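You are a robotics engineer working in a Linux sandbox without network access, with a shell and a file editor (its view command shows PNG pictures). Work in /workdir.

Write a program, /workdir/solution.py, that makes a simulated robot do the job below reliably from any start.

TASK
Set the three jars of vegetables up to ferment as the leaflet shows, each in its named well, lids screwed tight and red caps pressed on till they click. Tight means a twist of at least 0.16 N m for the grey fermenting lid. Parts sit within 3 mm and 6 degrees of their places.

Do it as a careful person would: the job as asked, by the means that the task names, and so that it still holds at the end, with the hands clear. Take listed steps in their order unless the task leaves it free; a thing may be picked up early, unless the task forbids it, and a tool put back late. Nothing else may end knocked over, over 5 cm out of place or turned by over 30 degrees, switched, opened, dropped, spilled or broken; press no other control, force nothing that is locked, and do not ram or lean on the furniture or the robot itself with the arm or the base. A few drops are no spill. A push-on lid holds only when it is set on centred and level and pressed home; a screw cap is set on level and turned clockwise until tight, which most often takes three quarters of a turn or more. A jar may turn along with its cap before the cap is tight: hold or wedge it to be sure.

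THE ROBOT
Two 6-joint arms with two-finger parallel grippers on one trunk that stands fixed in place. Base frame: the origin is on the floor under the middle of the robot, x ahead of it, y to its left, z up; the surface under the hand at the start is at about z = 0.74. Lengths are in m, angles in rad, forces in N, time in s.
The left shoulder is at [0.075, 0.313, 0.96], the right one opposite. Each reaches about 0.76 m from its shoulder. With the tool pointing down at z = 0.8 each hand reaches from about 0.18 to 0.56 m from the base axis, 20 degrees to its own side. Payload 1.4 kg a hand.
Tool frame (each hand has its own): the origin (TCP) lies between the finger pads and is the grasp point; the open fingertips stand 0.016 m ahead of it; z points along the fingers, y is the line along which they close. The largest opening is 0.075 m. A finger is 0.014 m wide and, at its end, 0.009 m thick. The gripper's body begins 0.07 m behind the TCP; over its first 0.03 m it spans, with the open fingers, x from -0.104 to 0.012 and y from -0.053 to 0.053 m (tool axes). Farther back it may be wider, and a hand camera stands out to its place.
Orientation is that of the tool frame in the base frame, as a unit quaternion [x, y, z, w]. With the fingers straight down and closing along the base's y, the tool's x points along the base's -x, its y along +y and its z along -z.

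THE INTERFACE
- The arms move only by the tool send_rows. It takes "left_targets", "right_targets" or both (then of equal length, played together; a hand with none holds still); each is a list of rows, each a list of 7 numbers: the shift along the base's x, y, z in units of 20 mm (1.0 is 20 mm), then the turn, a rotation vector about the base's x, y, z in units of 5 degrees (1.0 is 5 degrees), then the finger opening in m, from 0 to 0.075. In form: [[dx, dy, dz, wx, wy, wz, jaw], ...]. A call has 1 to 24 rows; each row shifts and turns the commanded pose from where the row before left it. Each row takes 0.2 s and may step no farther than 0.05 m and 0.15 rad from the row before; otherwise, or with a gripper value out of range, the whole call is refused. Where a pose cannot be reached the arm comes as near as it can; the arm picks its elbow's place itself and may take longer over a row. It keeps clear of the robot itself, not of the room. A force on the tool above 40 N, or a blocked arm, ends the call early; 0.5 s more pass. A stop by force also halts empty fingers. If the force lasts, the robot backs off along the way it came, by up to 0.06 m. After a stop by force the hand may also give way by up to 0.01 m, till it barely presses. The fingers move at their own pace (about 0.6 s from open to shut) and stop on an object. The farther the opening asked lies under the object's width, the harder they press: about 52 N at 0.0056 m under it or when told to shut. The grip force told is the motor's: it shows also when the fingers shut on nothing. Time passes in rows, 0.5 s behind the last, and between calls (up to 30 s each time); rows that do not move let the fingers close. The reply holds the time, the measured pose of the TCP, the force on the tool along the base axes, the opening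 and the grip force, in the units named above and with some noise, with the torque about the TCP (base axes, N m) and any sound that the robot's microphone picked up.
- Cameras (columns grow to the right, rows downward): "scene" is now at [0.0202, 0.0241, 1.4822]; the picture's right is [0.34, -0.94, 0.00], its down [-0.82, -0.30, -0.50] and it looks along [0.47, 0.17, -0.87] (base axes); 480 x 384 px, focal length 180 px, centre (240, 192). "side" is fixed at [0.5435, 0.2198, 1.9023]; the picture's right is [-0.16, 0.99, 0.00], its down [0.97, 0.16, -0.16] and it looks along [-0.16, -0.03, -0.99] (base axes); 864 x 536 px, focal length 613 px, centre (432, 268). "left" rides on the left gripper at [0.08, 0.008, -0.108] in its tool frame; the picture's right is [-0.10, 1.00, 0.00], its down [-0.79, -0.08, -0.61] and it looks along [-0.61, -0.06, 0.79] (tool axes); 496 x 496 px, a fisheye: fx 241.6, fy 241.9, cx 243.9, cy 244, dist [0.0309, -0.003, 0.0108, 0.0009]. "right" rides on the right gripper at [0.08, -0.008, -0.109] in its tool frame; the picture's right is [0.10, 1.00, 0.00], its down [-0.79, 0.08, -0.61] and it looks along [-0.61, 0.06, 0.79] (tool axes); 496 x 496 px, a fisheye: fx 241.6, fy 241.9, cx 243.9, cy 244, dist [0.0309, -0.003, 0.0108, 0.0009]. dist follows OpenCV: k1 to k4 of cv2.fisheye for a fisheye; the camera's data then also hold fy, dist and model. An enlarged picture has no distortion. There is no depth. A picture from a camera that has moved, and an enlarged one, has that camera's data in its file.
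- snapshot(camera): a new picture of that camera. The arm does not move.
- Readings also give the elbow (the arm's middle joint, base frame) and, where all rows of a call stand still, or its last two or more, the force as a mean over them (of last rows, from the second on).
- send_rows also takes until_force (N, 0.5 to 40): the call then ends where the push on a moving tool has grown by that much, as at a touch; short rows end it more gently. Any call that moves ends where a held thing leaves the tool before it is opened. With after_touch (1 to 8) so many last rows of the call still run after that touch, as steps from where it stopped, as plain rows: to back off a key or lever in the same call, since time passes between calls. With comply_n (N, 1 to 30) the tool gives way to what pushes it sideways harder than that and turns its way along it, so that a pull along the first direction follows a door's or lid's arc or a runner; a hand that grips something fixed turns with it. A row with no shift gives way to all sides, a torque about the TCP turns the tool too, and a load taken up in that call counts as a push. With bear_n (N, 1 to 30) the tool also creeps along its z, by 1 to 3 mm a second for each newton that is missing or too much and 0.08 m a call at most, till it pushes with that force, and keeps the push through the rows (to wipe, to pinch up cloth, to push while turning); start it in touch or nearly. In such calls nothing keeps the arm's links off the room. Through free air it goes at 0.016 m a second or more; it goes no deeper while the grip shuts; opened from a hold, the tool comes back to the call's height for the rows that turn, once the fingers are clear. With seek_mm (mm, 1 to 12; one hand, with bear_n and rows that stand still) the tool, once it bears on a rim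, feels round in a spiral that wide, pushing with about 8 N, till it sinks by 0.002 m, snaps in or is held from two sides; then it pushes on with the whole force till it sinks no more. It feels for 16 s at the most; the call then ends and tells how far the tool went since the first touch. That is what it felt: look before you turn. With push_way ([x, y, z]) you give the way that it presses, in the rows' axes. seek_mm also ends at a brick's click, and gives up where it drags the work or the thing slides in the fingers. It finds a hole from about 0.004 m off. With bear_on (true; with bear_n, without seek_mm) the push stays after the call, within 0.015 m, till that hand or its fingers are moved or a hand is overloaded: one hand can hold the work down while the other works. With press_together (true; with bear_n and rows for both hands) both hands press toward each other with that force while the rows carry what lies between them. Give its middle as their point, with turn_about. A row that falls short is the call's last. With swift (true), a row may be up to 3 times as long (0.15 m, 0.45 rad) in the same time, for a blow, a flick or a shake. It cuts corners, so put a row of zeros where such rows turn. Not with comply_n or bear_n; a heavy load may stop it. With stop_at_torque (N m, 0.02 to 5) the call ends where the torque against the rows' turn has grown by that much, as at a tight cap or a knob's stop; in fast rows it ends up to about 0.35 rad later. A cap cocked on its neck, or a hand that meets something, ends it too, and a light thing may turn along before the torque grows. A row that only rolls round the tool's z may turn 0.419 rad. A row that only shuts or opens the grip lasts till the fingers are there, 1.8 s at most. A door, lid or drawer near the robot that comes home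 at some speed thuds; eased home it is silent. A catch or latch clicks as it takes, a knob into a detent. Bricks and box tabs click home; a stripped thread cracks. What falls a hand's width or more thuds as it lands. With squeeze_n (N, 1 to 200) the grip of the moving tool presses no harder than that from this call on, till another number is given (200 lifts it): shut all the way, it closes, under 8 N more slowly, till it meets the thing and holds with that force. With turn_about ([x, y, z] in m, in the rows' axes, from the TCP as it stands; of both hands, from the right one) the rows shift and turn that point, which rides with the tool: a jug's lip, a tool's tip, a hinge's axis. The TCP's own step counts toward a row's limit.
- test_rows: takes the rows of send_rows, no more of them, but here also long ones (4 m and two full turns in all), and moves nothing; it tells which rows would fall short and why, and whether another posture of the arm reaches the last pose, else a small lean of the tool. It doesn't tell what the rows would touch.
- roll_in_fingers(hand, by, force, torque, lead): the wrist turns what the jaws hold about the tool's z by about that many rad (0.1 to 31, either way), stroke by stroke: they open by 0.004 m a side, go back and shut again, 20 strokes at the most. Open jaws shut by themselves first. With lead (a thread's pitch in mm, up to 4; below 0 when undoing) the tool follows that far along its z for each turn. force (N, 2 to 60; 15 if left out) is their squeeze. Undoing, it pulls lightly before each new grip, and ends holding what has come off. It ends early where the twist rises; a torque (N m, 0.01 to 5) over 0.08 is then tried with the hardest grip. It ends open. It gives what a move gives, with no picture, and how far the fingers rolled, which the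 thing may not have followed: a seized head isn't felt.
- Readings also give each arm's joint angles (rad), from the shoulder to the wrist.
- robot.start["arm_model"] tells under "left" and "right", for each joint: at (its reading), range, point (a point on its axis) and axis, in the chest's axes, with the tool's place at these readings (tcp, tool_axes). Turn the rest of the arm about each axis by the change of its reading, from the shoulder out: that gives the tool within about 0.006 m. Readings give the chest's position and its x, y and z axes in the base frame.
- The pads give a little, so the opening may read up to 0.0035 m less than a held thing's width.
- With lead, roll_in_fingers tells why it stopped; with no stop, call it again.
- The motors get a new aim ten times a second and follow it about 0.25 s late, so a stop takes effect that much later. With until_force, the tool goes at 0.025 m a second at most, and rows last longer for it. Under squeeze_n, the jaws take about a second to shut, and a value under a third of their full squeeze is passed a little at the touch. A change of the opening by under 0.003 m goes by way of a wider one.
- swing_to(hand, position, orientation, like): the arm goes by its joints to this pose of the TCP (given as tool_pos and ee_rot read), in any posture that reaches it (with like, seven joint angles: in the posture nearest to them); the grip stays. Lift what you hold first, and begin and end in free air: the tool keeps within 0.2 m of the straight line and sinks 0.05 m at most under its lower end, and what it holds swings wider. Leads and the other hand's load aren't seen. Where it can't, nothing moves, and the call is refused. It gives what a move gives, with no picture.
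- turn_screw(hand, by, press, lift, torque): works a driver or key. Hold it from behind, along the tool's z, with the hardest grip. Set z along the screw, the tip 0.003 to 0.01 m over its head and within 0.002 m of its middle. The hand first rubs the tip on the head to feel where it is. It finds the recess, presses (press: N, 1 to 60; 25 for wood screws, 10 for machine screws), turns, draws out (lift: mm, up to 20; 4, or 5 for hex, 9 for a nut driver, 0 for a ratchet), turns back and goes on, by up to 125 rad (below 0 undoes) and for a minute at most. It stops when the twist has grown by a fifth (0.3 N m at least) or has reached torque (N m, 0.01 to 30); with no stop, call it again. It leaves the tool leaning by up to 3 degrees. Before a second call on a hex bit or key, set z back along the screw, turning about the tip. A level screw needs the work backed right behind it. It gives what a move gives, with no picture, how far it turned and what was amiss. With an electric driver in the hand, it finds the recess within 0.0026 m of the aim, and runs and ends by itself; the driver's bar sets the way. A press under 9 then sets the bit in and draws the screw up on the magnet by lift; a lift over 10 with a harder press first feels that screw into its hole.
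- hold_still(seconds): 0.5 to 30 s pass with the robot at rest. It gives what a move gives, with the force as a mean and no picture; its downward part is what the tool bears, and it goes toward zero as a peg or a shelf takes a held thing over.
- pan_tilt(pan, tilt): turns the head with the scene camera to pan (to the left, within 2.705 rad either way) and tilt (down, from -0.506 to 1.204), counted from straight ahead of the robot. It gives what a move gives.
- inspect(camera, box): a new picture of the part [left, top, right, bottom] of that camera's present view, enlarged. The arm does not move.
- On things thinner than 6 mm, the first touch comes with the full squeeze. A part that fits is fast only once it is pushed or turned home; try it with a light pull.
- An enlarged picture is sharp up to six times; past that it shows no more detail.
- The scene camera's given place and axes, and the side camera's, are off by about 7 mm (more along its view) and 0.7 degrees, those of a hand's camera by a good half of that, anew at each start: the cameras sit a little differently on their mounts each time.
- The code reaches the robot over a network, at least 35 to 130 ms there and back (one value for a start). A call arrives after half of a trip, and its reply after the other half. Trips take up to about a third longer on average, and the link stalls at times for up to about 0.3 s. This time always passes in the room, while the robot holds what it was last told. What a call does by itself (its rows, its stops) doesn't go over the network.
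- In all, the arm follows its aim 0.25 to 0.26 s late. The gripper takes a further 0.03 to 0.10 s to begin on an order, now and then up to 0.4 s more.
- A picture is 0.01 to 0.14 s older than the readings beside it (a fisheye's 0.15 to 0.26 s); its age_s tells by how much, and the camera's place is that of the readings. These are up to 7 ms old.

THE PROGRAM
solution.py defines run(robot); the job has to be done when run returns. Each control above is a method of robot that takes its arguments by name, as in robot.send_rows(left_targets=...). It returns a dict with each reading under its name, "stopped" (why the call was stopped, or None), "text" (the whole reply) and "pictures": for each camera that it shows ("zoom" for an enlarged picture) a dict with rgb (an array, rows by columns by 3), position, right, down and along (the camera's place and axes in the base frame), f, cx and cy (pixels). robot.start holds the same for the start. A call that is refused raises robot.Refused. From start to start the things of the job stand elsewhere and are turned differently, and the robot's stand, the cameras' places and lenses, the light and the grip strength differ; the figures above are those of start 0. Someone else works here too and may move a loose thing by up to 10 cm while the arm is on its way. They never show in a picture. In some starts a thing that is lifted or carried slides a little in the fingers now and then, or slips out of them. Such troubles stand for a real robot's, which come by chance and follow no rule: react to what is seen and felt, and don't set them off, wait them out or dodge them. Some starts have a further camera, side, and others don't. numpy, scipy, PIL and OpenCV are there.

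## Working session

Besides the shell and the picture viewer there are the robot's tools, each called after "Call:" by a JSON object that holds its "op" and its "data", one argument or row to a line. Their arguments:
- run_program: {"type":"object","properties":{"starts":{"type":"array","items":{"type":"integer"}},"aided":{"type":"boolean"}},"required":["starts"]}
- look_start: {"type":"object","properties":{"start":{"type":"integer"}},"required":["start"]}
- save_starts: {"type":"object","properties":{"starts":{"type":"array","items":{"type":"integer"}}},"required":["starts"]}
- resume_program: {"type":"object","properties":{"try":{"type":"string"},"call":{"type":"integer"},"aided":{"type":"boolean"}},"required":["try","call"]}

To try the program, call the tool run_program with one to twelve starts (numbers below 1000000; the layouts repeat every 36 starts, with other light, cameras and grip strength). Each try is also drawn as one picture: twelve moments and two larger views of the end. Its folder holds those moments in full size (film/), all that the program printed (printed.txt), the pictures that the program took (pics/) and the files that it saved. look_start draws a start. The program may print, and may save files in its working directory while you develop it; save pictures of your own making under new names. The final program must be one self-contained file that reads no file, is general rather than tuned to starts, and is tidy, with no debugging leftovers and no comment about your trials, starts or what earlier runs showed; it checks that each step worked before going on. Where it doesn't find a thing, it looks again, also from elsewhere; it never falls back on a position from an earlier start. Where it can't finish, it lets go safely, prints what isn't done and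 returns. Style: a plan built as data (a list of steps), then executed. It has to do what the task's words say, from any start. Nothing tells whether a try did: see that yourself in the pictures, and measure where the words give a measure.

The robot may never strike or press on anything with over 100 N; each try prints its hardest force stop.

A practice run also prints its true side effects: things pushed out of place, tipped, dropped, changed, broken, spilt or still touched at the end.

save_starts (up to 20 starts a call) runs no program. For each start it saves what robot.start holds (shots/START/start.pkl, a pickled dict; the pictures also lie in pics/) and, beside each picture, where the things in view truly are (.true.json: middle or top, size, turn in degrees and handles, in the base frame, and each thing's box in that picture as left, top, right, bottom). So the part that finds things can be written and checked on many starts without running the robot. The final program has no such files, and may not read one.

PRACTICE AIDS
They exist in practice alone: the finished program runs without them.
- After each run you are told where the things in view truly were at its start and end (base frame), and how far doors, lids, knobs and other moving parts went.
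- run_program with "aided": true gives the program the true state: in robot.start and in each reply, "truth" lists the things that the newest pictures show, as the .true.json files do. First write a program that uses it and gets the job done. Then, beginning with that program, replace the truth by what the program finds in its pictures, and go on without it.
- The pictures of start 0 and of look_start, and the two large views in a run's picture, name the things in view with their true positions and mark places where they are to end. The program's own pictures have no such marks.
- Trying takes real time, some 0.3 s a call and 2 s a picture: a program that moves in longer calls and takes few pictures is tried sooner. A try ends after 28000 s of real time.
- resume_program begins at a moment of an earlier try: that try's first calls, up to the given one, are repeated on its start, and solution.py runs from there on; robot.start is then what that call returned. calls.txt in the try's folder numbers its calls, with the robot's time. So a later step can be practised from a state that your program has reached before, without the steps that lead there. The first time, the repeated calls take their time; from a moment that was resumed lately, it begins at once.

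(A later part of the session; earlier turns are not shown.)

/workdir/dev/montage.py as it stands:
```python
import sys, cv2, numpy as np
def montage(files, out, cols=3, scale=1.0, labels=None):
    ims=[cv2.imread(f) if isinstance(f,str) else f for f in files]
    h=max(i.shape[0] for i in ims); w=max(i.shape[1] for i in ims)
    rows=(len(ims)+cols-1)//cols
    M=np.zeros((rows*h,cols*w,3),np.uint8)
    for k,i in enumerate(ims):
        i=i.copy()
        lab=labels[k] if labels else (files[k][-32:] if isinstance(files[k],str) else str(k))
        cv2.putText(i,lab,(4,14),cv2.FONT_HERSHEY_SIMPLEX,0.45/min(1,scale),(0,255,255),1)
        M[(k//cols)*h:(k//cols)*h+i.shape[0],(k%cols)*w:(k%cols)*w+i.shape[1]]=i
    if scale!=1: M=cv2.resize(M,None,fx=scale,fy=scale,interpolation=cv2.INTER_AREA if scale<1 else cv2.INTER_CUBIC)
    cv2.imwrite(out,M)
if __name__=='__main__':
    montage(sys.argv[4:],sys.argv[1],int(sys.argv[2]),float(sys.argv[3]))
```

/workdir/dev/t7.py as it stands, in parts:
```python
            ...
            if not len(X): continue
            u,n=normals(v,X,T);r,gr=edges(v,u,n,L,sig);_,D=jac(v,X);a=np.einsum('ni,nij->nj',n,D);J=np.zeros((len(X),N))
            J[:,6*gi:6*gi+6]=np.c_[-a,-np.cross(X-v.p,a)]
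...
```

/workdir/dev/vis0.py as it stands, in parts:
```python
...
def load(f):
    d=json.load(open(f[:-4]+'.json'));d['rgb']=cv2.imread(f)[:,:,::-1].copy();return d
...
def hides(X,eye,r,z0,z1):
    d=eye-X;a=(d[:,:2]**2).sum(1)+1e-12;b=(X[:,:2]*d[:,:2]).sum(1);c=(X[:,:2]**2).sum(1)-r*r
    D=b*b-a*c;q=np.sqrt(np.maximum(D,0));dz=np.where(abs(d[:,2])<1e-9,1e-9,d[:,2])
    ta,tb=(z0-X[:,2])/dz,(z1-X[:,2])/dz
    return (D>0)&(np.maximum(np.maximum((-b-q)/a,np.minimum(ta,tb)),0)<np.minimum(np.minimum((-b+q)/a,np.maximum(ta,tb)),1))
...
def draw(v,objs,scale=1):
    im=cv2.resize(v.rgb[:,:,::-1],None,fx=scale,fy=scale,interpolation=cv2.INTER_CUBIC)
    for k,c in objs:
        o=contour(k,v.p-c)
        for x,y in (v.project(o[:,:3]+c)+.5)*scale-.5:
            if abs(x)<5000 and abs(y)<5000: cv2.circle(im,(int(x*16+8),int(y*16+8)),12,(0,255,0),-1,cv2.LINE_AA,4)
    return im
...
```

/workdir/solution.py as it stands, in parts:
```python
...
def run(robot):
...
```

View /workdir/dev/m.png

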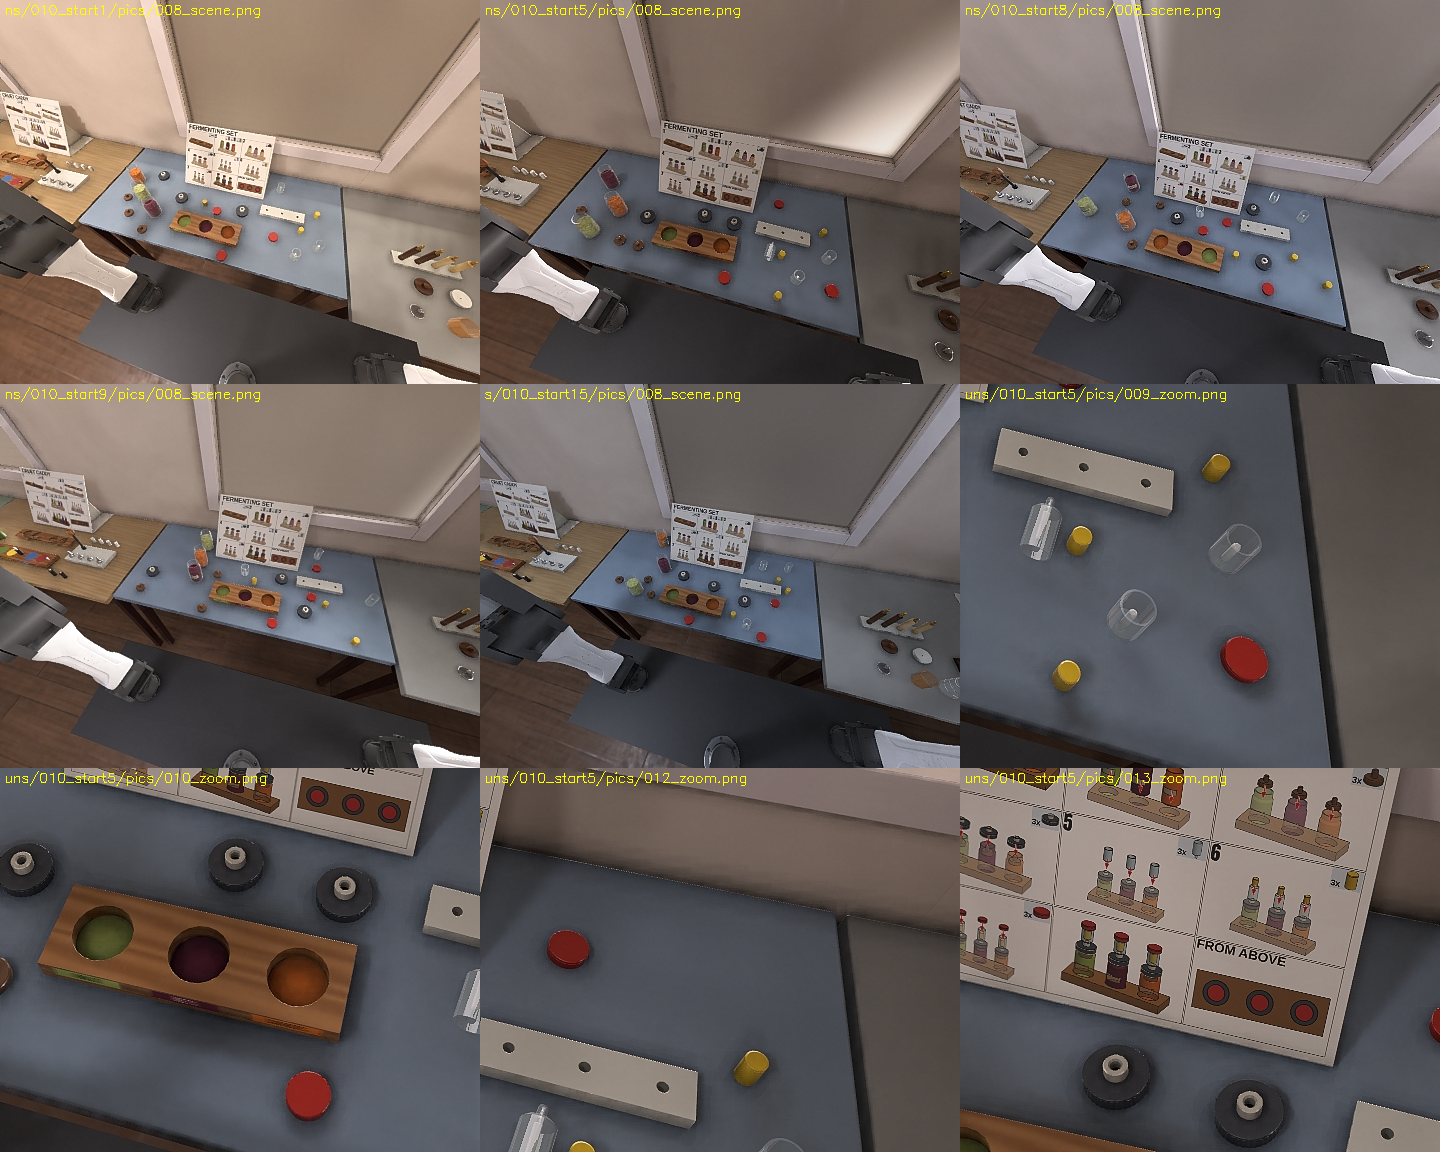

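View /workdir/dev/m2.png

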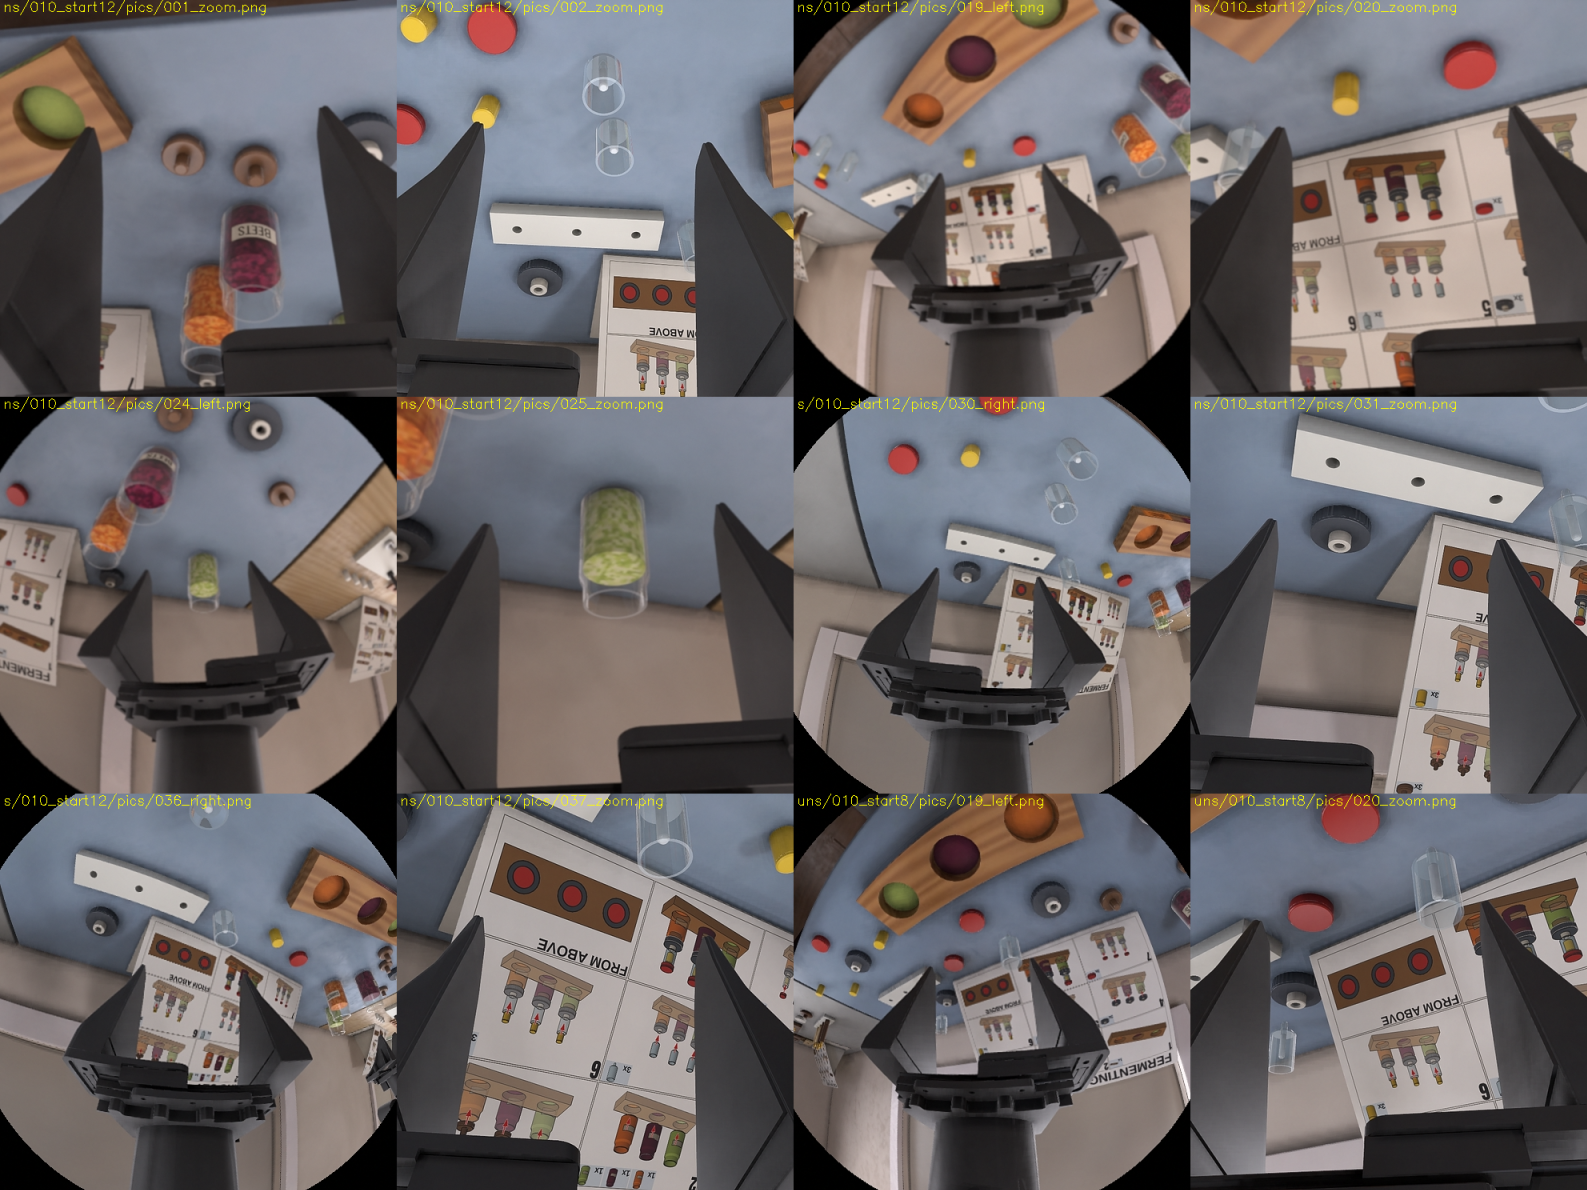

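```bash
cd /workdir/dev; cat t2.py; OMP_NUM_THREADS=1 python3 t2.py 2>&1 | tail -30; cat ../shots/12/pics/000_scene.true.json | head -c 900; python3 - <<'E'
import pickle,numpy as np,glob
for s in (1,5,8,9,12,15):
    L=pickle.load(open(f'/workdir/runs/010_start{s}/log.pkl','rb'))
    for l in L:
        if l[0]=='pic' and l[3] in('wide',): print(s,{k:v for k,v in l[4].items()})
    l=[l for l in L if l[0]=='pic'][0];print({k:v for k,v in l[4].items()})
    break
E
```

```text
from base import *
from scipy.optimize import least_squares
def rot(w): return Rot.from_rotvec(w).as_matrix()
def axes(h,q):
    p,R=fk(h,q);J=[]
    for j in range(6):
        d=q.copy();d[j]+=1e-6;p2,R2=fk(h,d);J.append(np.r_[(p2-p)/1e-6,Rot.from_matrix(R2@R.T).as_rotvec()/1e-6])
    return p,R,np.array(J).T
def grav(h,q):
    # potential of point masses
    def U(q):
        p,R=fk(h,q);W=p-.1663*R[:,2]-.0439*R[:,0];e=q[1]+q[2]-np.arctan2(.06,.245)
        z1=.264*np.cos(q[1]);z2=z1+.2523*np.cos(e)
        return 9.81*(1.2*z1/2+1.0*(z1+z2)/2+.4*z2+.4*(W[2]-.96)+.7*((W+.07*R[:,2])[2]-.96))
    return np.array([-(U(q+1e-5*e)-U(q))/1e-5 for e in np.eye(6)])
for st in (0,4):
    out=pickle.load(open(f'pnp{st}.pkl','rb'));out=[o for o in out if o['fit'][0]>.5]
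    A=[];y=[];W=[]
    for i,o in enumerate(out):
        p,R,J=axes('left',o['q']);tau=grav('left',o['q']);Q=o['R']@o['R0'].T
        w=Rot.from_matrix(Q).as_rotvec();dt=o['p']+Q@(o['tcp']-o['p0'])-o['tcp']
        S=lambda v:np.array([[0,-v[2],v[1]],[v[2],0,-v[0]],[-v[1],v[0],0]])
        mount=np.block([[R,-S(p-o['p0'])@R],[0*R,R]]);base=np.block([[np.eye(3),-S(p-SH['left'])],[0*R,np.eye(3)]])
        dq=np.sign(o['q']-out[i-1]['q'])*(abs(o['q']-out[i-1]['q'])>.004)
        o['dq']=np.where(dq!=0,dq,out[i-1].get('dq',0))
        A.append(np.c_[J,J*tau,mount,base,J*o['dq']]);y.append(np.r_[dt,w]);W.append(1 if o['tag']=='rand' else .3)
    print('tau',tau)
    A=np.array(A);y=np.array(y);W=np.array(W);sg=np.array([1e-3]*3+[.003]*3)
    for name,pr in (('offs+mount',[.03]*6+[1e-9]*6+[.004]*3+[.007]*3+[1e-9]*12),('+flex',[.03]*6+[.01]*6+[.004]*3+[.007]*3+[1e-9]*12),('+base',[.03]*6+[.01]*6+[.004]*3+[.007]*3+[.005]*6+[1e-9]*6),('+play',[.03]*6+[.01]*6+[.004]*3+[.007]*3+[1e-9]*6+[.01]*6)):
        pr=np.array(pr);B=(A/sg[None,:,None]*W[:,None,None]).reshape(-1,30)*pr;t=(y/sg*W[:,None]).ravel()
        x=np.linalg.solve(B.T@B+np.eye(30),B.T@t)*pr;res=(y-A@x)
        print(st,name,'rms mm',np.round(res[W==1,:3].std(0)*1e3,2),'deg',np.round(np.degrees(res[W==1,3:].std(0)),2),'| small',np.round(res[W<1,:3].std(0)*1e3,2))
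        print('   off',np.round(np.degrees(x[:6]),2),'flex deg/Nm',np.round(np.degrees(x[6:12]),2),'mount',np.round(x[12:15]*1e3,1),np.round(np.degrees(x[15:18]),2),'base',np.round(x[18:24]*1e3,1),'play',np.round(np.degrees(x[24:]),2))
tau [-0.      9.8115  4.9144 -0.0159 -0.0001  0.    ]
0 offs+mount rms mm [1.76 2.06 1.98] deg [0.4  0.49 0.2 ] | small [0.56 0.88 0.36]
   off [ 0.17  1.65 -1.06  0.89  0.3   1.22] flex deg/Nm [ 0. -0.  0.  0.  0.  0.] mount [  2.3  -3.5 -16.2] [-0.08  0.56  0.03] base [ 0. -0. -0. -0. -0. -0.] play [-0. -0.  0. -0.  0. -0.]
0 +flex rms mm [1.77 2.12 1.  ] deg [0.39 0.47 0.2 ] | small [0.56 0.88 0.36]
   off [ 0.19  2.62 -3.81  0.93  0.33  1.24] flex deg/Nm [ 0.   -0.1   0.53 -0.61  0.21  0.  ] mount [  2.4  -3.4 -16.9] [-0.06  0.51  0.02] base [ 0. -0.  0. -0. -0. -0.] play [-0. -0.  0. -0.  0. -0.]
0 +base rms mm [1.79 1.49 0.91] deg [0.25 0.4  0.2 ] | small [0.57 0.86 0.38]
   off [-0.09  2.42 -1.19 -0.31  0.24  0.97] flex deg/Nm [ 0.   -0.05  0.49 -0.3   0.95  0.  ] mount [  2.3  -3.7 -12.4] [-0.05  0.11  0.03] base [  5.1  -1.4   9.    0.7 -19.6   0. ] play [-0. -0.  0.  0. -0. -0.]
0 +play rms mm [1.81 1.95 0.94] deg [0.39 0.47 0.2 ] | small [0.53 0.84 0.35]
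   off [ 0.21  2.4  -3.87  0.9   0.33  1.24] flex deg/Nm [ 0.   -0.08  0.56 -0.64  0.36  0.  ] mount [  2.1  -3.4 -16.9] [-0.05  0.52  0.02] base [ 0. -0.  0.  0. -0. -0.] play [-0.09 -0.08 -0.01 -0.01  0.03 -0.06]
tau [-0.      7.8539  4.8759  0.002   0.0023  0.    ]
4 offs+mount rms mm [2.07 3.24 2.72] deg [0.34 0.32 0.16] | small [0.52 0.7  0.31]
   off [ 1.29 -2.51  3.45 -3.91  1.08 -3.39] flex deg/Nm [ 0.  0. -0. -0.  0. -0.] mount [-2.8  1.2  1. ] [ 0.44 -0.45  0.17] base [-0. -0.  0.  0. -0. -0.] play [ 0.  0. -0. -0. -0. -0.]
4 +flex rms mm [2.04 3.38 1.51] deg [0.32 0.39 0.16] | small [0.53 0.7  0.28]
   off [ 1.25 -4.09  4.88 -3.61  1.04 -3.42] flex deg/Nm [ 0.    0.15 -0.32  0.95  0.74 -0.  ] mount [-2.9  1.   3.7] [ 0.41 -0.44  0.18] base [-0. -0. -0.  0. -0. -0.] play [ 0. -0. -0. -0. -0. -0.]
4 +base rms mm [0.97 0.91 0.63] deg [0.17 0.3  0.15] | small [0.55 0.75 0.29]
   off [ 0.26  0.44 -1.12 -2.73  1.18 -4.32] flex deg/Nm [ 0.    0.01  0.14  0.16  0.15 -0.  ] mount [-1.9  0.8  1.3] [ 0.7  -0.38  0.21] base [-12.9  -5.3  -0.9  -2.   -8.2  -0.1] play [-0. -0.  0. -0. -0. -0.]
4 +play rms mm [1.98 3.   1.45] deg [0.33 0.39 0.22] | small [0.58 1.01 0.27]
   off [ 1.21 -3.99  4.94 -3.61  1.05 -3.41] flex deg/Nm [ 0.    0.15 -0.36  0.94  0.41 -0.  ] mount [-2.2  1.1  3.5] [ 0.41 -0.4   0.18] base [-0. -0. -0.  0. -0. -0.] play [ 0.15 -0.02 -0.02 -0.03 -0.06 -0.07]
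{"time_s": 0.0, "things": [{"name": "fermenting jar stand", "centre": [0.397, 0.183, 0.754], "size": [0.3, 0.092, 0.028], "yaw": -69.0, "tilt": 0, "foot_top_z": [0.74, 0.768], "box": [175, 185, 254, 221]}, {"name": "kraut jar", "centre": [0.678, 0.562, 0.792], "size": [0.058, 0.058, 0.105], "yaw": 103.0, "tilt": 0, "foot_top_z": [0.74, 0.845], "box": [137, 122, 157, 147]}, {"name": "stoneware weight", "centre": [0.433, 0.447, 0.755], "size": [0.041, 0.041, 0.03], "yaw": -96.0, "tilt": 0, "foot_top_z": [0.74, 0.77], "box": [149, 182, 160, 192]}, {"name": "clear airlock", "centre": [0.569, -0.011, 0.774], "size": [0.034, 0.034, 0.068], "yaw": 93.0, "tilt": 0, "foot_top_z": [0.74, 0.808], "box": [263, 164, 272, 176]}, {"name": "yellow airlock float", "centre": [0.347, -0.284, 0.755], "size": [0.021, 0.021, 0.03], "yaw": -101.0, "tilt": 0, "foot_top_z": [0.74, 0.77], "box": [331, 228, 340, 21 {'position': array([0.0321, 0.0199, 1.4936]), 'right': array([ 0.2468, -0.9691,  0.    ]), 'down': array([-0.7595, -0.1934, -0.6211]), 'along': array([ 0.6019,  0.1533, -0.7838]), 'f': 186.9, 'cx': 240.0, 'cy': 192.0, 'age_s': 0.051}
{'position': array([0.1341, 0.5167, 1.0721]), 'right': array([0.0892, 0.996 , 0.0081]), 'down': array([ 0.7897, -0.0758,  0.6088]), 'along': array([ 0.607 , -0.0478, -0.7933]), 'f': 529.4, 'cx': 247.5, 'cy': 220.4, 'age_s': 0.19}
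```

```bash
cd /workdir/dev; python3 - <<'E'
import cv2,glob,numpy as np
from montage import montage
ims=[]
for s,k in((12,'025'),(12,'002'),(8,'020')):
    im=cv2.imread(f'../runs/010_start{s}/pics/{k}_zoom.png');im=(255*(im/255.)**.6).astype(np.uint8)
    ims+=[cv2.resize(im[110:290,20:160],None,fx=3,fy=3,interpolation=cv2.INTER_CUBIC),cv2.resize(im[110:290,350:490],None,fx=3,fy=3,interpolation=cv2.INTER_CUBIC)]
montage(ims[:4],'m.png',4)
E
```

```text
(no output)
```

View /workdir/dev/m.png

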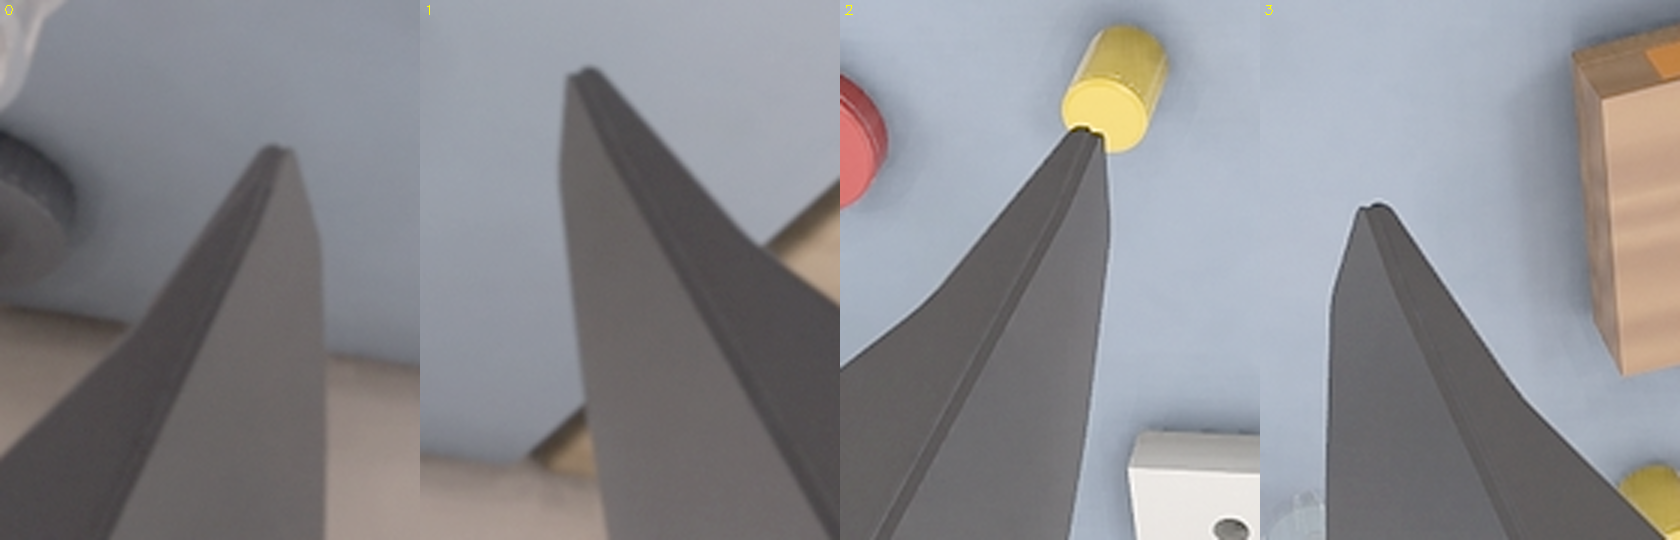

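```bash
mkdir -p /workdir/dev/src && cd /workdir/dev/src && cat > 00_geometry.py <<'E'
"""Sets three jars of vegetables up to ferment: jars, weights, lids, airlocks, floats, caps.

Things are found by fitting their outlines to the pictures. One Kalman filter holds their poses
together with the errors of the arms and of the cameras' mounts, so that each look serves both.
The job itself is the list of steps from make_plan(), which run() carries out.
"""
import itertools
from dataclasses import dataclass, field

import cv2
import numpy as np
from numpy.linalg import norm
from scipy.spatial.transform import Rotation

MM = 1e-3
DEG = np.pi / 180
TABLE_Z = 0.74
UP = np.array([0.0, 0.0, 1.0])


class Trouble(Exception):
    """A step did not go as it should; the text says what was seen or felt."""


# ---------------------------------------------------------------------------- geometry

def unit(v):
    return v / (norm(v, axis=-1, keepdims=True) + 1e-12)


def pose(place=(0.0, 0.0, 0.0), axes=np.eye(3)):
    """Homogeneous transform; both parts may have leading dimensions."""
    place, axes = np.asarray(place, float), np.asarray(axes, float)
    out = np.zeros(np.broadcast_shapes(place.shape[:-1], axes.shape[:-2]) + (4, 4))
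    out[..., :3, :3], out[..., :3, 3], out[..., 3, 3] = axes, place, 1.0
    return out


def turn(rotvec):
    rotvec = np.asarray(rotvec, float)
    return Rotation.from_rotvec(rotvec.reshape(-1, 3)).as_matrix().reshape(rotvec.shape + (3,))


def rotvec_of(axes):
    return Rotation.from_matrix(axes).as_rotvec()


def nudge(twist):
    """Transform for a small shift and turn."""
    return pose(twist[..., :3], turn(twist[..., 3:]))


def spin(angle):
    return pose(axes=turn(np.asarray(angle, float)[..., None] * UP))


def inverse(frame):
    axes = np.swapaxes(frame[..., :3, :3], -1, -2)
    return pose(-(axes @ frame[..., :3, 3:])[..., 0], axes)


def carry(frame, points):
    """Points (rows) given in a frame, expressed outside it."""
    return points @ np.swapaxes(frame[..., :3, :3], -1, -2) + frame[..., None, :3, 3]


def adjoint(frame):
    """Matrix that expresses a twist given in a frame outside it."""
    axes = frame[:3, :3]
    return np.block([[axes, np.cross(frame[:3, 3], axes.T).T], [np.zeros((3, 3)), axes]])


def lean(frame):
    """Angle between a frame's z and the vertical."""
    return np.arccos(np.clip(frame[..., 2, 2], -1, 1))


def raised(frame, height):
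    return pose(np.asarray(height, float)[..., None] * UP) @ frame


def grid(*ranges):
    return np.stack(np.meshgrid(*ranges, indexing="ij"), -1).reshape(-1, len(ranges))


def span(half, step):
    count = int(np.ceil(half / step))
    return np.arange(-count, count + 1) * step


def pointing(heading, tilt):
    """Tool axes with the fingers leaning by tilt from straight down toward heading."""
    lean_axes = turn(np.asarray(tilt, float)[..., None] * np.array([0.0, -1.0, 0.0]))
    return spin(heading)[..., :3, :3] @ lean_axes @ np.diag([-1.0, 1.0, -1.0])


# ---------------------------------------------------------------------------- kinematics

UPPER_ARM, FOREARM, FOREARM_BEND = 0.264, np.hypot(0.245, 0.06), np.arctan2(0.06, 0.245)
SHOULDER_OUT, WRIST_LINK = 0.02, 0.074
WRIST_IN_TOOL = np.array([-0.0439, 0.0, -0.1663])
ARM_FOOT = {"left": np.array([0.06, 0.3, 0.96]), "right": np.array([0.06, -0.3, 0.96])}
# Joints as used here: swing, shoulder, elbow, wrist pitch, wrist yaw, roll, alike for both arms.
JOINT_LOW = np.array([-2.5, -1.5, FOREARM_BEND + 0.2, -1.5, -1.35, -2.02])
JOINT_HIGH = np.array([2.5, 2.02, 2.9, 1.5, 1.35, 2.02])


def chain(side, joints):
    """A point on each joint's axis, those axes and the tool's pose."""
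    swing, shoulder, elbow, bend, yaw, roll = np.moveaxis(joints[..., None], -2, 0)
    out = np.concatenate([np.cos(swing), np.sin(swing), 0 * swing], -1)
    across = np.cross(UP, out)
    fore, pitch = shoulder + elbow - FOREARM_BEND, shoulder + elbow + bend - np.pi / 2
    link = np.cos(pitch) * out - np.sin(pitch) * UP
    back = -np.sin(pitch) * out - np.cos(pitch) * UP
    z = np.cos(yaw) * link + np.sin(yaw) * across
    x = np.cos(roll) * back + np.sin(roll) * np.cross(z, back)
    steps = [ARM_FOOT[side] + 0 * out, SHOULDER_OUT * out,
             UPPER_ARM * (np.sin(shoulder) * out + np.cos(shoulder) * UP),
             FOREARM * (np.sin(fore) * out + np.cos(fore) * UP), WRIST_LINK * link, 0 * out]
    points = np.cumsum(np.stack(steps, -2), -2)
    axes = np.stack([UP + 0 * out, across, across, across, -back, z], -2)
    tool = np.stack([x, np.cross(z, x), z], -1)
    return points, axes, pose(points[..., 5, :] - tool @ WRIST_IN_TOOL, tool)


def solve_joints(side, tool):
    """Joints for a tool pose; the elbow is straight where the pose is too far."""
    x, z = tool[..., :3, 0], tool[..., :3, 2]
    wrist = tool[..., :3, 3] + tool[..., :3, :3] @ WRIST_IN_TOOL - ARM_FOOT[side]
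    swing = np.arctan2(wrist[..., 1], wrist[..., 0])
    out = np.stack([np.cos(swing), np.sin(swing), 0 * swing], -1)
    pitch = np.arctan2(-z[..., 2], (z * out).sum(-1))
    yaw = np.arcsin(np.clip((z * np.cross(UP, out)).sum(-1), -1, 1))
    ahead = (wrist * out).sum(-1) - SHOULDER_OUT - WRIST_LINK * np.cos(pitch)
    above = wrist[..., 2] + WRIST_LINK * np.sin(pitch)
    fold = np.arccos(np.clip((ahead ** 2 + above ** 2 - UPPER_ARM ** 2 - FOREARM ** 2)
                             / (2 * UPPER_ARM * FOREARM), -1, 1))
    shoulder = np.arctan2(ahead, above) - np.arctan2(FOREARM * np.sin(fold), UPPER_ARM + FOREARM * np.cos(fold))
    elbow = fold + FOREARM_BEND
    back = -np.sin(pitch)[..., None] * out - np.cos(pitch)[..., None] * UP
    roll = np.arctan2((x * np.cross(z, back)).sum(-1), (x * back).sum(-1))
    return np.stack([swing, shoulder, elbow, pitch - shoulder - elbow + np.pi / 2, yaw, roll], -1)


def joint_room(joints):
    """Angle left to the nearest joint limit; negative beyond it."""
    return np.minimum(joints - JOINT_LOW, JOINT_HIGH - joints).min(-1)


E
cat > 10_shapes.py <<'E'
# ---------------------------------------------------------------------------- shapes

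@dataclass
class Lathe:
    """A surface of revolution: (radius, height) in mm from the bottom up."""
    profile: tuple
    solid: bool = True
    rings: tuple = ()     # corners whose whole circle shows
    hidden: tuple = ()    # corners whose circle does not show


@dataclass
class Shape:
    height: float = 0.0
    lathes: tuple = ()
    prism: tuple = ()     # length along y and the cross-section's corners (x, z), in mm
    bodies: tuple = ()    # cylinders (radius, bottom, top) in mm that fill the thing out
    dye: tuple = ()       # radius and height in mm of a ring of points that show its colour
    clear: bool = False


SHAPES = {
    "jar": Shape(0.105, (Lathe(((25.4, 2.8), (25.4, 72))), Lathe(((25.1, 104.9),), False, (0,)),
                         Lathe(((22.45, 104.9),), False, (0,))), bodies=((29, 0, 105),), dye=(17, 66)),
    "weight": Shape(0.0293, (Lathe(((20.55, 0.3), (20.55, 8.7), (19.4, 11.3))),
                             Lathe(((6.85, 11.3), (6.85, 27.7), (4.9, 29.3)), hidden=(0,))),
                    bodies=((20.6, 0, 11), (7, 11, 29.3)), dye=(15, 6)),
    "lid": Shape(0.0278, (Lathe(((29.7, 0), (29.7, 15.2))), Lathe(((11, 15.5), (11, 26.7), (10.1, 27.8))),
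                          Lathe(((6.2, 27.8),), False, (0,))), bodies=((30, 0, 15.5), (11, 15.5, 28)), dye=(25, 8)),
    "airlock": Shape(0.068, (Lathe(((16.9, 18.5), (16.9, 68)), False, (1,)), Lathe(((15, 68),), False, (0,)),
                             Lathe(((3.95, 19.3), (3.95, 50.5), (2.6, 51.8)), hidden=(0,))),
                     bodies=((4, 0, 18), (17, 18, 68)), clear=True),
    "float": Shape(0.03, (Lathe(((10.45, 0), (10.45, 29), (9.3, 29.9))),), bodies=((10.5, 0, 30),), dye=(6, 18)),
    "cap": Shape(0.012, (Lathe(((20.4, 0), (20.4, 11.4), (19.3, 12))),), bodies=((20.5, 0, 12),), dye=(14, 7)),
    "well": Shape(0.0177, (Lathe(((30.2, 17.7),), False, (0,)),), dye=(10, 4), clear=True),
    "stand": Shape(0.028, prism=(300, ((-46, 0), (46, 0), (46, 27.7), (-46, 27.7)))),
    "rack": Shape(0.02, prism=(200, ((-22, 0), (22, 0), (22, 20), (-22, 20)))),
    "leaflet": Shape(0.3, prism=(420, ((0, 0), (120, 0), (60, 290)))),
}
WELL_FLOOR, WELL_PITCH = 0.010, 0.1


def lathe_outline(lathe, eye, step):
    """Points and tangents of a lathe's outline as seen from eye."""
    profile = np.array(lathe.profile, float) * MM
    facing, away = np.arctan2(eye[1], eye[0]), max(np.hypot(eye[0], eye[1]), 1e-6)
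    rises = np.diff(profile, axis=0)
    grazing = np.arccos(np.clip((profile[:-1, 0] + rises[:, 0] * (eye[2] - profile[:-1, 1]) / rises[:, 1]) / away, -1, 1))
    seen = [np.pi * (eye[2] < profile[0, 1]), *grazing, np.pi * (eye[2] > profile[-1, 1])]
    for corner, (radius, height) in enumerate(profile):
        low, high = sorted(seen[corner:corner + 2])
        low *= corner not in lathe.rings
        count = int((high - low) * radius / min(step, radius / 4) + 0.5) * (corner not in lathe.hidden)
        arc = low + (high - low) * (np.arange(count) + 0.5) / max(count, 1)
        arc = facing + np.r_[arc, -arc]
        yield np.c_[radius * np.cos(arc), radius * np.sin(arc), height + 0 * arc, -np.sin(arc), np.cos(arc), 0 * arc]
    for start, rise, angle in zip(profile, rises, grazing):
        count = int(norm(rise) / step) * (0 < angle < np.pi)
        line = start + rise * (np.arange(count)[:, None] + 0.5) / max(count, 1)
        for way in (facing - angle, facing + angle):
            plane = np.array([[np.cos(way), np.sin(way), 0], [0, 0, 1]])
            yield np.c_[line @ plane, np.tile(unit(rise) @ plane, (count, 1))]


def line_outline(start, end, step):
    count = max(int(norm(end - start) / step), 1)
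    points = start + (end - start) * (np.arange(count)[:, None] + 0.5) / count
    return np.c_[points, np.tile(unit(end - start), (count, 1))]


def prism_faces(prism):
    """Outward normals and offsets of a prism's faces: the long ones, then the two ends."""
    section = np.insert(np.array(prism[1], float) * MM, 1, 0, axis=1)
    normals = unit(np.cross([0, 1, 0], np.roll(section, -1, 0) - section))
    offsets = np.r_[(normals * section).sum(1), [prism[0] * MM / 2] * 2]
    return section, np.r_[normals, [[0, -1, 0], [0, 1, 0]]], offsets


def prism_outline(prism, eye, step):
    section, normals, offsets = prism_faces(prism)
    shows = normals @ eye > offsets
    ends = normals[-2:] * offsets[-1]
    for face, (corner, following) in enumerate(zip(section, np.roll(section, -1, 0))):
        if shows[face] or shows[(face - 1) % len(section)]:
            yield line_outline(corner + ends[0], corner + ends[1], step)
        for end, end_shows in zip(ends, shows[-2:]):
            if shows[face] or end_shows:
                yield line_outline(corner + end, following + end, step)


def behind_cylinder(points, eye, radius, bottom, top):
    ray = eye - points
    a = (ray[:, :2] ** 2).sum(1) + 1e-12
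    b = (points[:, :2] * ray[:, :2]).sum(1)
    square = b * b - a * ((points[:, :2] ** 2).sum(1) - radius ** 2)
    root = np.sqrt(np.maximum(square, 0))
    cuts = (np.array([[bottom], [top]]) - points[:, 2]) / (ray[:, 2] + 1e-12)
    enter = np.maximum(np.maximum((-b - root) / a, cuts.min(0)), 0)
    return (square > 0) & (enter < np.minimum(np.minimum((root - b) / a, cuts.max(0)), 1))


def behind_prism(points, eye, prism):
    _, normals, offsets = prism_faces(prism)
    rate = (eye - points) @ normals.T + 1e-12
    cuts = (offsets - points @ normals.T) / rate
    return np.where(rate < 0, cuts, 0).max(1).clip(0) < np.where(rate > 0, cuts, 1).min(1).clip(None, 1)


def outline(shape, eye, step):
    """Rows of point and tangent on all edges that a shape shows to eye, in its own frame."""
    if shape.prism:
        return np.concatenate(list(prism_outline(shape.prism, eye, 3 * step)))
    parts = []
    for lathe in shape.lathes:
        rows = np.concatenate(list(lathe_outline(lathe, eye, step)))
        for other in shape.lathes:
            if other.solid and other is not lathe:
                (radius, bottom), top = other.profile[0], other.profile[-1][1]
                rows = rows[~behind_cylinder(rows[:, :3], eye, (radius - 0.3) * MM, (bottom + 0.3) * MM, (top - 0.3) * MM)]
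        parts.append(rows)
    return np.concatenate(parts)


def dye_points(shape):
    arc = np.arange(12) * np.pi / 6
    return np.c_[shape.dye[0] * np.cos(arc), shape.dye[0] * np.sin(arc), shape.dye[1] + 0 * arc] * MM


def shape_distance(shape, points):
    """Signed distance from points in a shape's frame to it."""
    if shape.prism:
        _, normals, offsets = prism_faces(shape.prism)
        over = points @ normals.T - offsets
        return np.where(over.max(-1) > 0, norm(over.clip(0), axis=-1), over.max(-1))
    radial, height = np.hypot(points[..., 0], points[..., 1]), points[..., 2]
    nearest = np.full(radial.shape, np.inf)
    for radius, bottom, top in np.array(shape.bodies).reshape(-1, 3) * MM:
        out, over = radial - radius, np.maximum(bottom - height, height - top)
        nearest = np.minimum(nearest, np.hypot(out.clip(0), over.clip(0)) + np.maximum(out, over).clip(None, 0))
    return nearest


E
cat > 20_view.py <<'E'
# ---------------------------------------------------------------------------- pictures

def sample(image, pixels):
    """An image's values at pixels (..., 2), which may lie between and outside its own."""
    flat = pixels.reshape(-1, 2).astype(np.float32)
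    padded = np.pad(flat, ((0, -len(flat) % 1024 + 1024 * (len(flat) == 0)), (0, 0))).reshape(-1, 1024, 2)
    values = cv2.remap(image, padded, None, cv2.INTER_LINEAR, borderMode=cv2.BORDER_REPLICATE)
    return values.reshape((-1,) + image.shape[2:])[:len(flat)].reshape(pixels.shape[:-1] + image.shape[2:])


class View:
    """One picture with its lens; points are given in the camera's frame."""

    def __init__(self, picture):
        self.focal = np.array([picture["f"], picture.get("fy", picture["f"])], float)
        self.centre = np.array([picture["cx"], picture["cy"]], float) - 0.5
        self.fisheye = picture["dist"] if picture.get("model") == "fisheye" else None
        axes = np.array([picture["right"], picture["down"], picture["along"]], float).T
        self.told = pose(picture["position"], turn(rotvec_of(axes)))
        self.image = cv2.GaussianBlur(np.asarray(picture["rgb"], np.float32), (0, 0), 0.7)
        self.size = np.array(self.image.shape[1::-1])
        self.open = np.zeros(self.image.shape[:2], np.uint8)
        self.open[4:-4, 4:-4] = 255
        if self.fisheye is not None:
            self.open &= cv2.circle(0 * self.open, tuple(int(c) for c in self.centre), int(1.08 * self.focal[0]), 255, -1)
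        light = np.log(self.image + 6)
        self.tone = np.dstack([light[..., 0] - light[..., 1], light[..., 2] - light[..., 1], light[..., 1]])
        across, down = (cv2.Sobel(self.image, -1, *way) / 8 for way in ((1, 0), (0, 1)))
        xx, xy, yy = (across * across).sum(2), (across * down).sum(2), (down * down).sum(2)
        self.grain = max(float(np.percentile(np.sqrt(xx + yy), 25)), 0.5)
        self.lines = np.dstack([xx - yy, 2 * xy]) / (xx + yy + (3 * self.grain) ** 2)[..., None]

    def project(self, points):
        if self.fisheye is None:
            return points[..., :2] / np.maximum(points[..., 2:], 1e-3) * self.focal + self.centre
        radius = np.hypot(points[..., 0], points[..., 1]) + 1e-12
        angle = np.arctan2(radius, points[..., 2])
        bent = angle * np.polyval([*self.fisheye[::-1], 1], angle * angle)
        return points[..., :2] * (bent / radius)[..., None] * self.focal + self.centre

    def rays(self, pixels):
        """Lines of sight of a picture without distortion."""
        flat = (pixels - self.centre) / self.focal
        return np.concatenate([flat, np.ones(flat.shape[:-1] + (1,))], -1)

    def shows(self, points):
        return (sample(self.open, self.project(points)) > 250) & (points[..., 2] > 0.02)

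    def cover(self, corners):
        """Leaves out what the hull of these corners hides."""
        pairs = np.array(list(itertools.combinations(corners, 2)))
        points = np.linspace(pairs[:, 0], pairs[:, 1], 5).reshape(-1, 3)
        pixels = self.project(points[points[:, 2] > 0.01]).clip(-3000, 3000)
        cv2.fillConvexPoly(self.open, cv2.convexHull(pixels.round().astype(np.int32)), 0)

    def trace(self, frames, rows):
        """Where outline rows fall for these poses in the camera's frame: points, pixels, normals."""
        points = carry(frames, rows[:, :3])
        pixels = self.project(points)
        along = unit(self.project(carry(frames, rows[:, :3] + 1e-4 * rows[:, 3:])) - pixels)
        return points, pixels, along[..., ::-1] * [-1, 1]

    def flow(self, frame, points):
        """How the pixels of a frame's points move with a twist of that frame: (n, 2, 6)."""
        seen = carry(frame, points)
        pixels = self.project(seen)
        shift = np.stack([self.project(seen + 1e-6 * axis) - pixels for axis in frame[:3, :3].T], -1) / 1e-6
        return np.concatenate([shift, np.cross(points[:, None], shift)], -1)

    def support(self, pixels, normals, blur):
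        """How well lines of the picture run along these points, from -1 to 1."""
        lines = sample(cv2.GaussianBlur(self.lines, (0, 0), blur), pixels)
        x, y = normals[..., 0], normals[..., 1]
        return lines[..., 0] * (x * x - y * y) + lines[..., 1] * 2 * x * y

    def edges(self, pixels, normals, reach):
        """Offset along each normal to the likeliest edge near by, and the trust in it."""
        steps = span(1.5 * reach + 1.5, 0.5)
        aside = normals[:, None, None, ::-1] * [-1, 1] * np.array([-1, 0, 1])[:, None]
        probes = pixels[:, None, None] + steps[:, None, None] * normals[:, None, None] + aside
        profile = sample(self.image, probes).mean(2)
        slope = norm(profile[:, 2:] - profile[:, :-2], axis=2)
        before, here, after, steps = slope[:, :-2], slope[:, 1:-1], slope[:, 2:], steps[2:-2]
        merit = np.sqrt(here) * np.exp(-0.5 * (steps / reach) ** 2) * (here >= before) * (here > after)
        best = np.arange(len(pixels)), merit.argmax(1)
        between = (before - after)[best] / ((before - 2 * here + after)[best] - 1e-9)
        strength = here[best] ** 2 * (merit[best] > 0)
        return steps[best[1]] + 0.25 * between.clip(-1, 1), strength / (strength + (3 * self.grain) ** 2)


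def fit_outline(view, frame, draw, twist, prior, reaches):
    """Twist of a frame that lays its outline on the picture's edges.

    draw(frame) gives the outline's rows. Returns the twist, what the picture alone tells of
    it (an information matrix and vector), the share of the outline that fits, and its points.
    """
    firmness = np.linalg.inv(prior + 1e-12 * np.eye(6))
    for reach in reaches:
        moved = frame @ nudge(twist)
        rows = draw(moved)
        if len(rows) < 10:
            return twist, np.zeros((6, 6)), np.zeros(6), 0.0, rows[:, :3]
        _, pixels, normals = view.trace(moved, rows)
        offsets, trust = view.edges(pixels, normals, reach)
        slopes = np.einsum("ni,nij->nj", normals, view.flow(moved, rows[:, :3]))
        offsets = offsets + slopes @ twist
        for _ in range(4):
            misses = offsets - slopes @ twist
            weights = trust / (1 + (misses / (0.5 * reach + 0.3)) ** 2) ** 2 / (0.5 * reach + 0.3) ** 2
            information, pull = slopes.T @ (weights[:, None] * slopes), slopes.T @ (weights * offsets)
            twist = np.linalg.solve(information + firmness, pull)
    return twist, information, pull, float((trust * (abs(misses) < 1.1)).mean()), rows[:, :3]


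E
cd .. && cat > lib.py <<'E'
"""dev: load the sources into one namespace"""
import glob,os,json,pickle
os.environ.setdefault('OMP_NUM_THREADS','1')
for _f in sorted(glob.glob('/workdir/dev/src/*.py')): exec(compile(open(_f).read(),_f,'exec'))
np.set_printoptions(precision=4,suppress=True,linewidth=170)
from montage import montage
def load(f):
    d=json.load(open(f[:-4]+'.json'));d['rgb']=cv2.imread(f)[:,:,::-1].copy();return d
def probe(run):
    log=[l for l in pickle.load(open(run+'/log.pkl','rb')) if l[0]=='pic'];fs=sorted(glob.glob(run+'/pics/*.png'))[4:]
    return [dict(cam=l[1],box=l[2],tag=l[3],pic=load(f),r=l[5],truth=l[6],f=f) for l,f in zip(log,fs)]
def tool_of(r,h): return pose(r[h+'_tool_pos'],Rotation.from_quat(r[h+'_ee_rot']).as_matrix())
def canvas(v,scale=1,gamma=1): return cv2.resize((255*(v.image[:,:,::-1]/255)**gamma).astype(np.uint8),None,fx=scale,fy=scale,interpolation=cv2.INTER_CUBIC)
def dots(im,px,scale=1,col=(0,255,0),r=.8):
    for x,y in (px+.5)*scale-.5:
        if abs(x)<5000 and abs(y)<5000: cv2.circle(im,(int(x*16),int(y*16)),int(16*r),col,-1,cv2.LINE_AA,4)
    return im
E
cat > c1.py <<'E'
from lib import *
# finger outline calibration
P=[p for s in (1,5,8,9,12,15) for p in probe(f'../runs/010_start{s}') if p['tag']=='fingers']
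p=[p for p in P if '010_start12' in p['f'] and '025' in p['f']][0];v=View(p['pic']);M=inverse(tool_of(p['r'],'left'))@v.told
print(M,v.grain)
def hit(px,ax,val):
    d=v.rays(np.array(px,float))@M[:3,:3].T;return M[:3,3]+d*(val-M[ax,3])/d[ax]
for px in[(20+292/3,110+149/3),(20+320/3,110+245/3),(20+325/3,110+540/3),(123,400)]: print('inner-',hit(px,1,-.0375))
for px in[(350+148/3,110+77/3),(350+140/3,110+180/3),(350+188/3,110+540/3)]: print('inner+',hit(px,1,.0375))
for px in[(20+262/3,110+150/3),(20+130/3,110+335/3),(20,110+460/3)]: print('outer-',hit(px,0,.006))
for px in[(350+180/3,110+72/3),(350+330/3,110+238/3),(350+420/3,110+305/3)]: print('outer+',hit(px,0,.006))
print([round(View(p['pic']).grain,2) for p in P])
E
python3 c1.py
```

```text
[[-0.0984 -0.7875 -0.6083  0.0798]
 [ 0.9951 -0.0774 -0.0608  0.0085]
 [ 0.0008 -0.6114  0.7913 -0.1094]
 [ 0.      0.      0.      1.    ]] 0.5
inner- [ 0.0029 -0.0375  0.0244]
inner- [-0.0086 -0.0375  0.0245]
inner- [-0.0281 -0.0375  0.0016]
inner- [-0.0427 -0.0375 -0.0256]
inner+ [ 0.0174  0.0375 -0.0009]
inner+ [ 0.0082  0.0375 -0.0011]
inner+ [-0.01    0.0375 -0.0235]
outer- [ 0.006  -0.0386  0.0194]
outer- [ 0.006  -0.0435 -0.0084]
outer- [ 0.006  -0.0493 -0.0227]
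outer+ [0.006  0.0458 0.0193]
outer+ [ 0.006   0.0506 -0.008 ]
outer+ [ 0.006   0.0542 -0.0171]
[0.75, 0.5, 0.68, 0.6, 0.56, 0.58, 0.67, 0.51, 0.66, 0.54, 0.55, 0.55, 0.59, 0.59, 0.63, 0.53, 0.57, 0.57, 0.6, 0.58, 0.62, 0.5, 0.63, 0.59, 0.57, 0.57, 0.59, 0.5, 0.56, 0.56, 0.58, 0.5, 0.59, 0.5, 0.51, 0.54]
```

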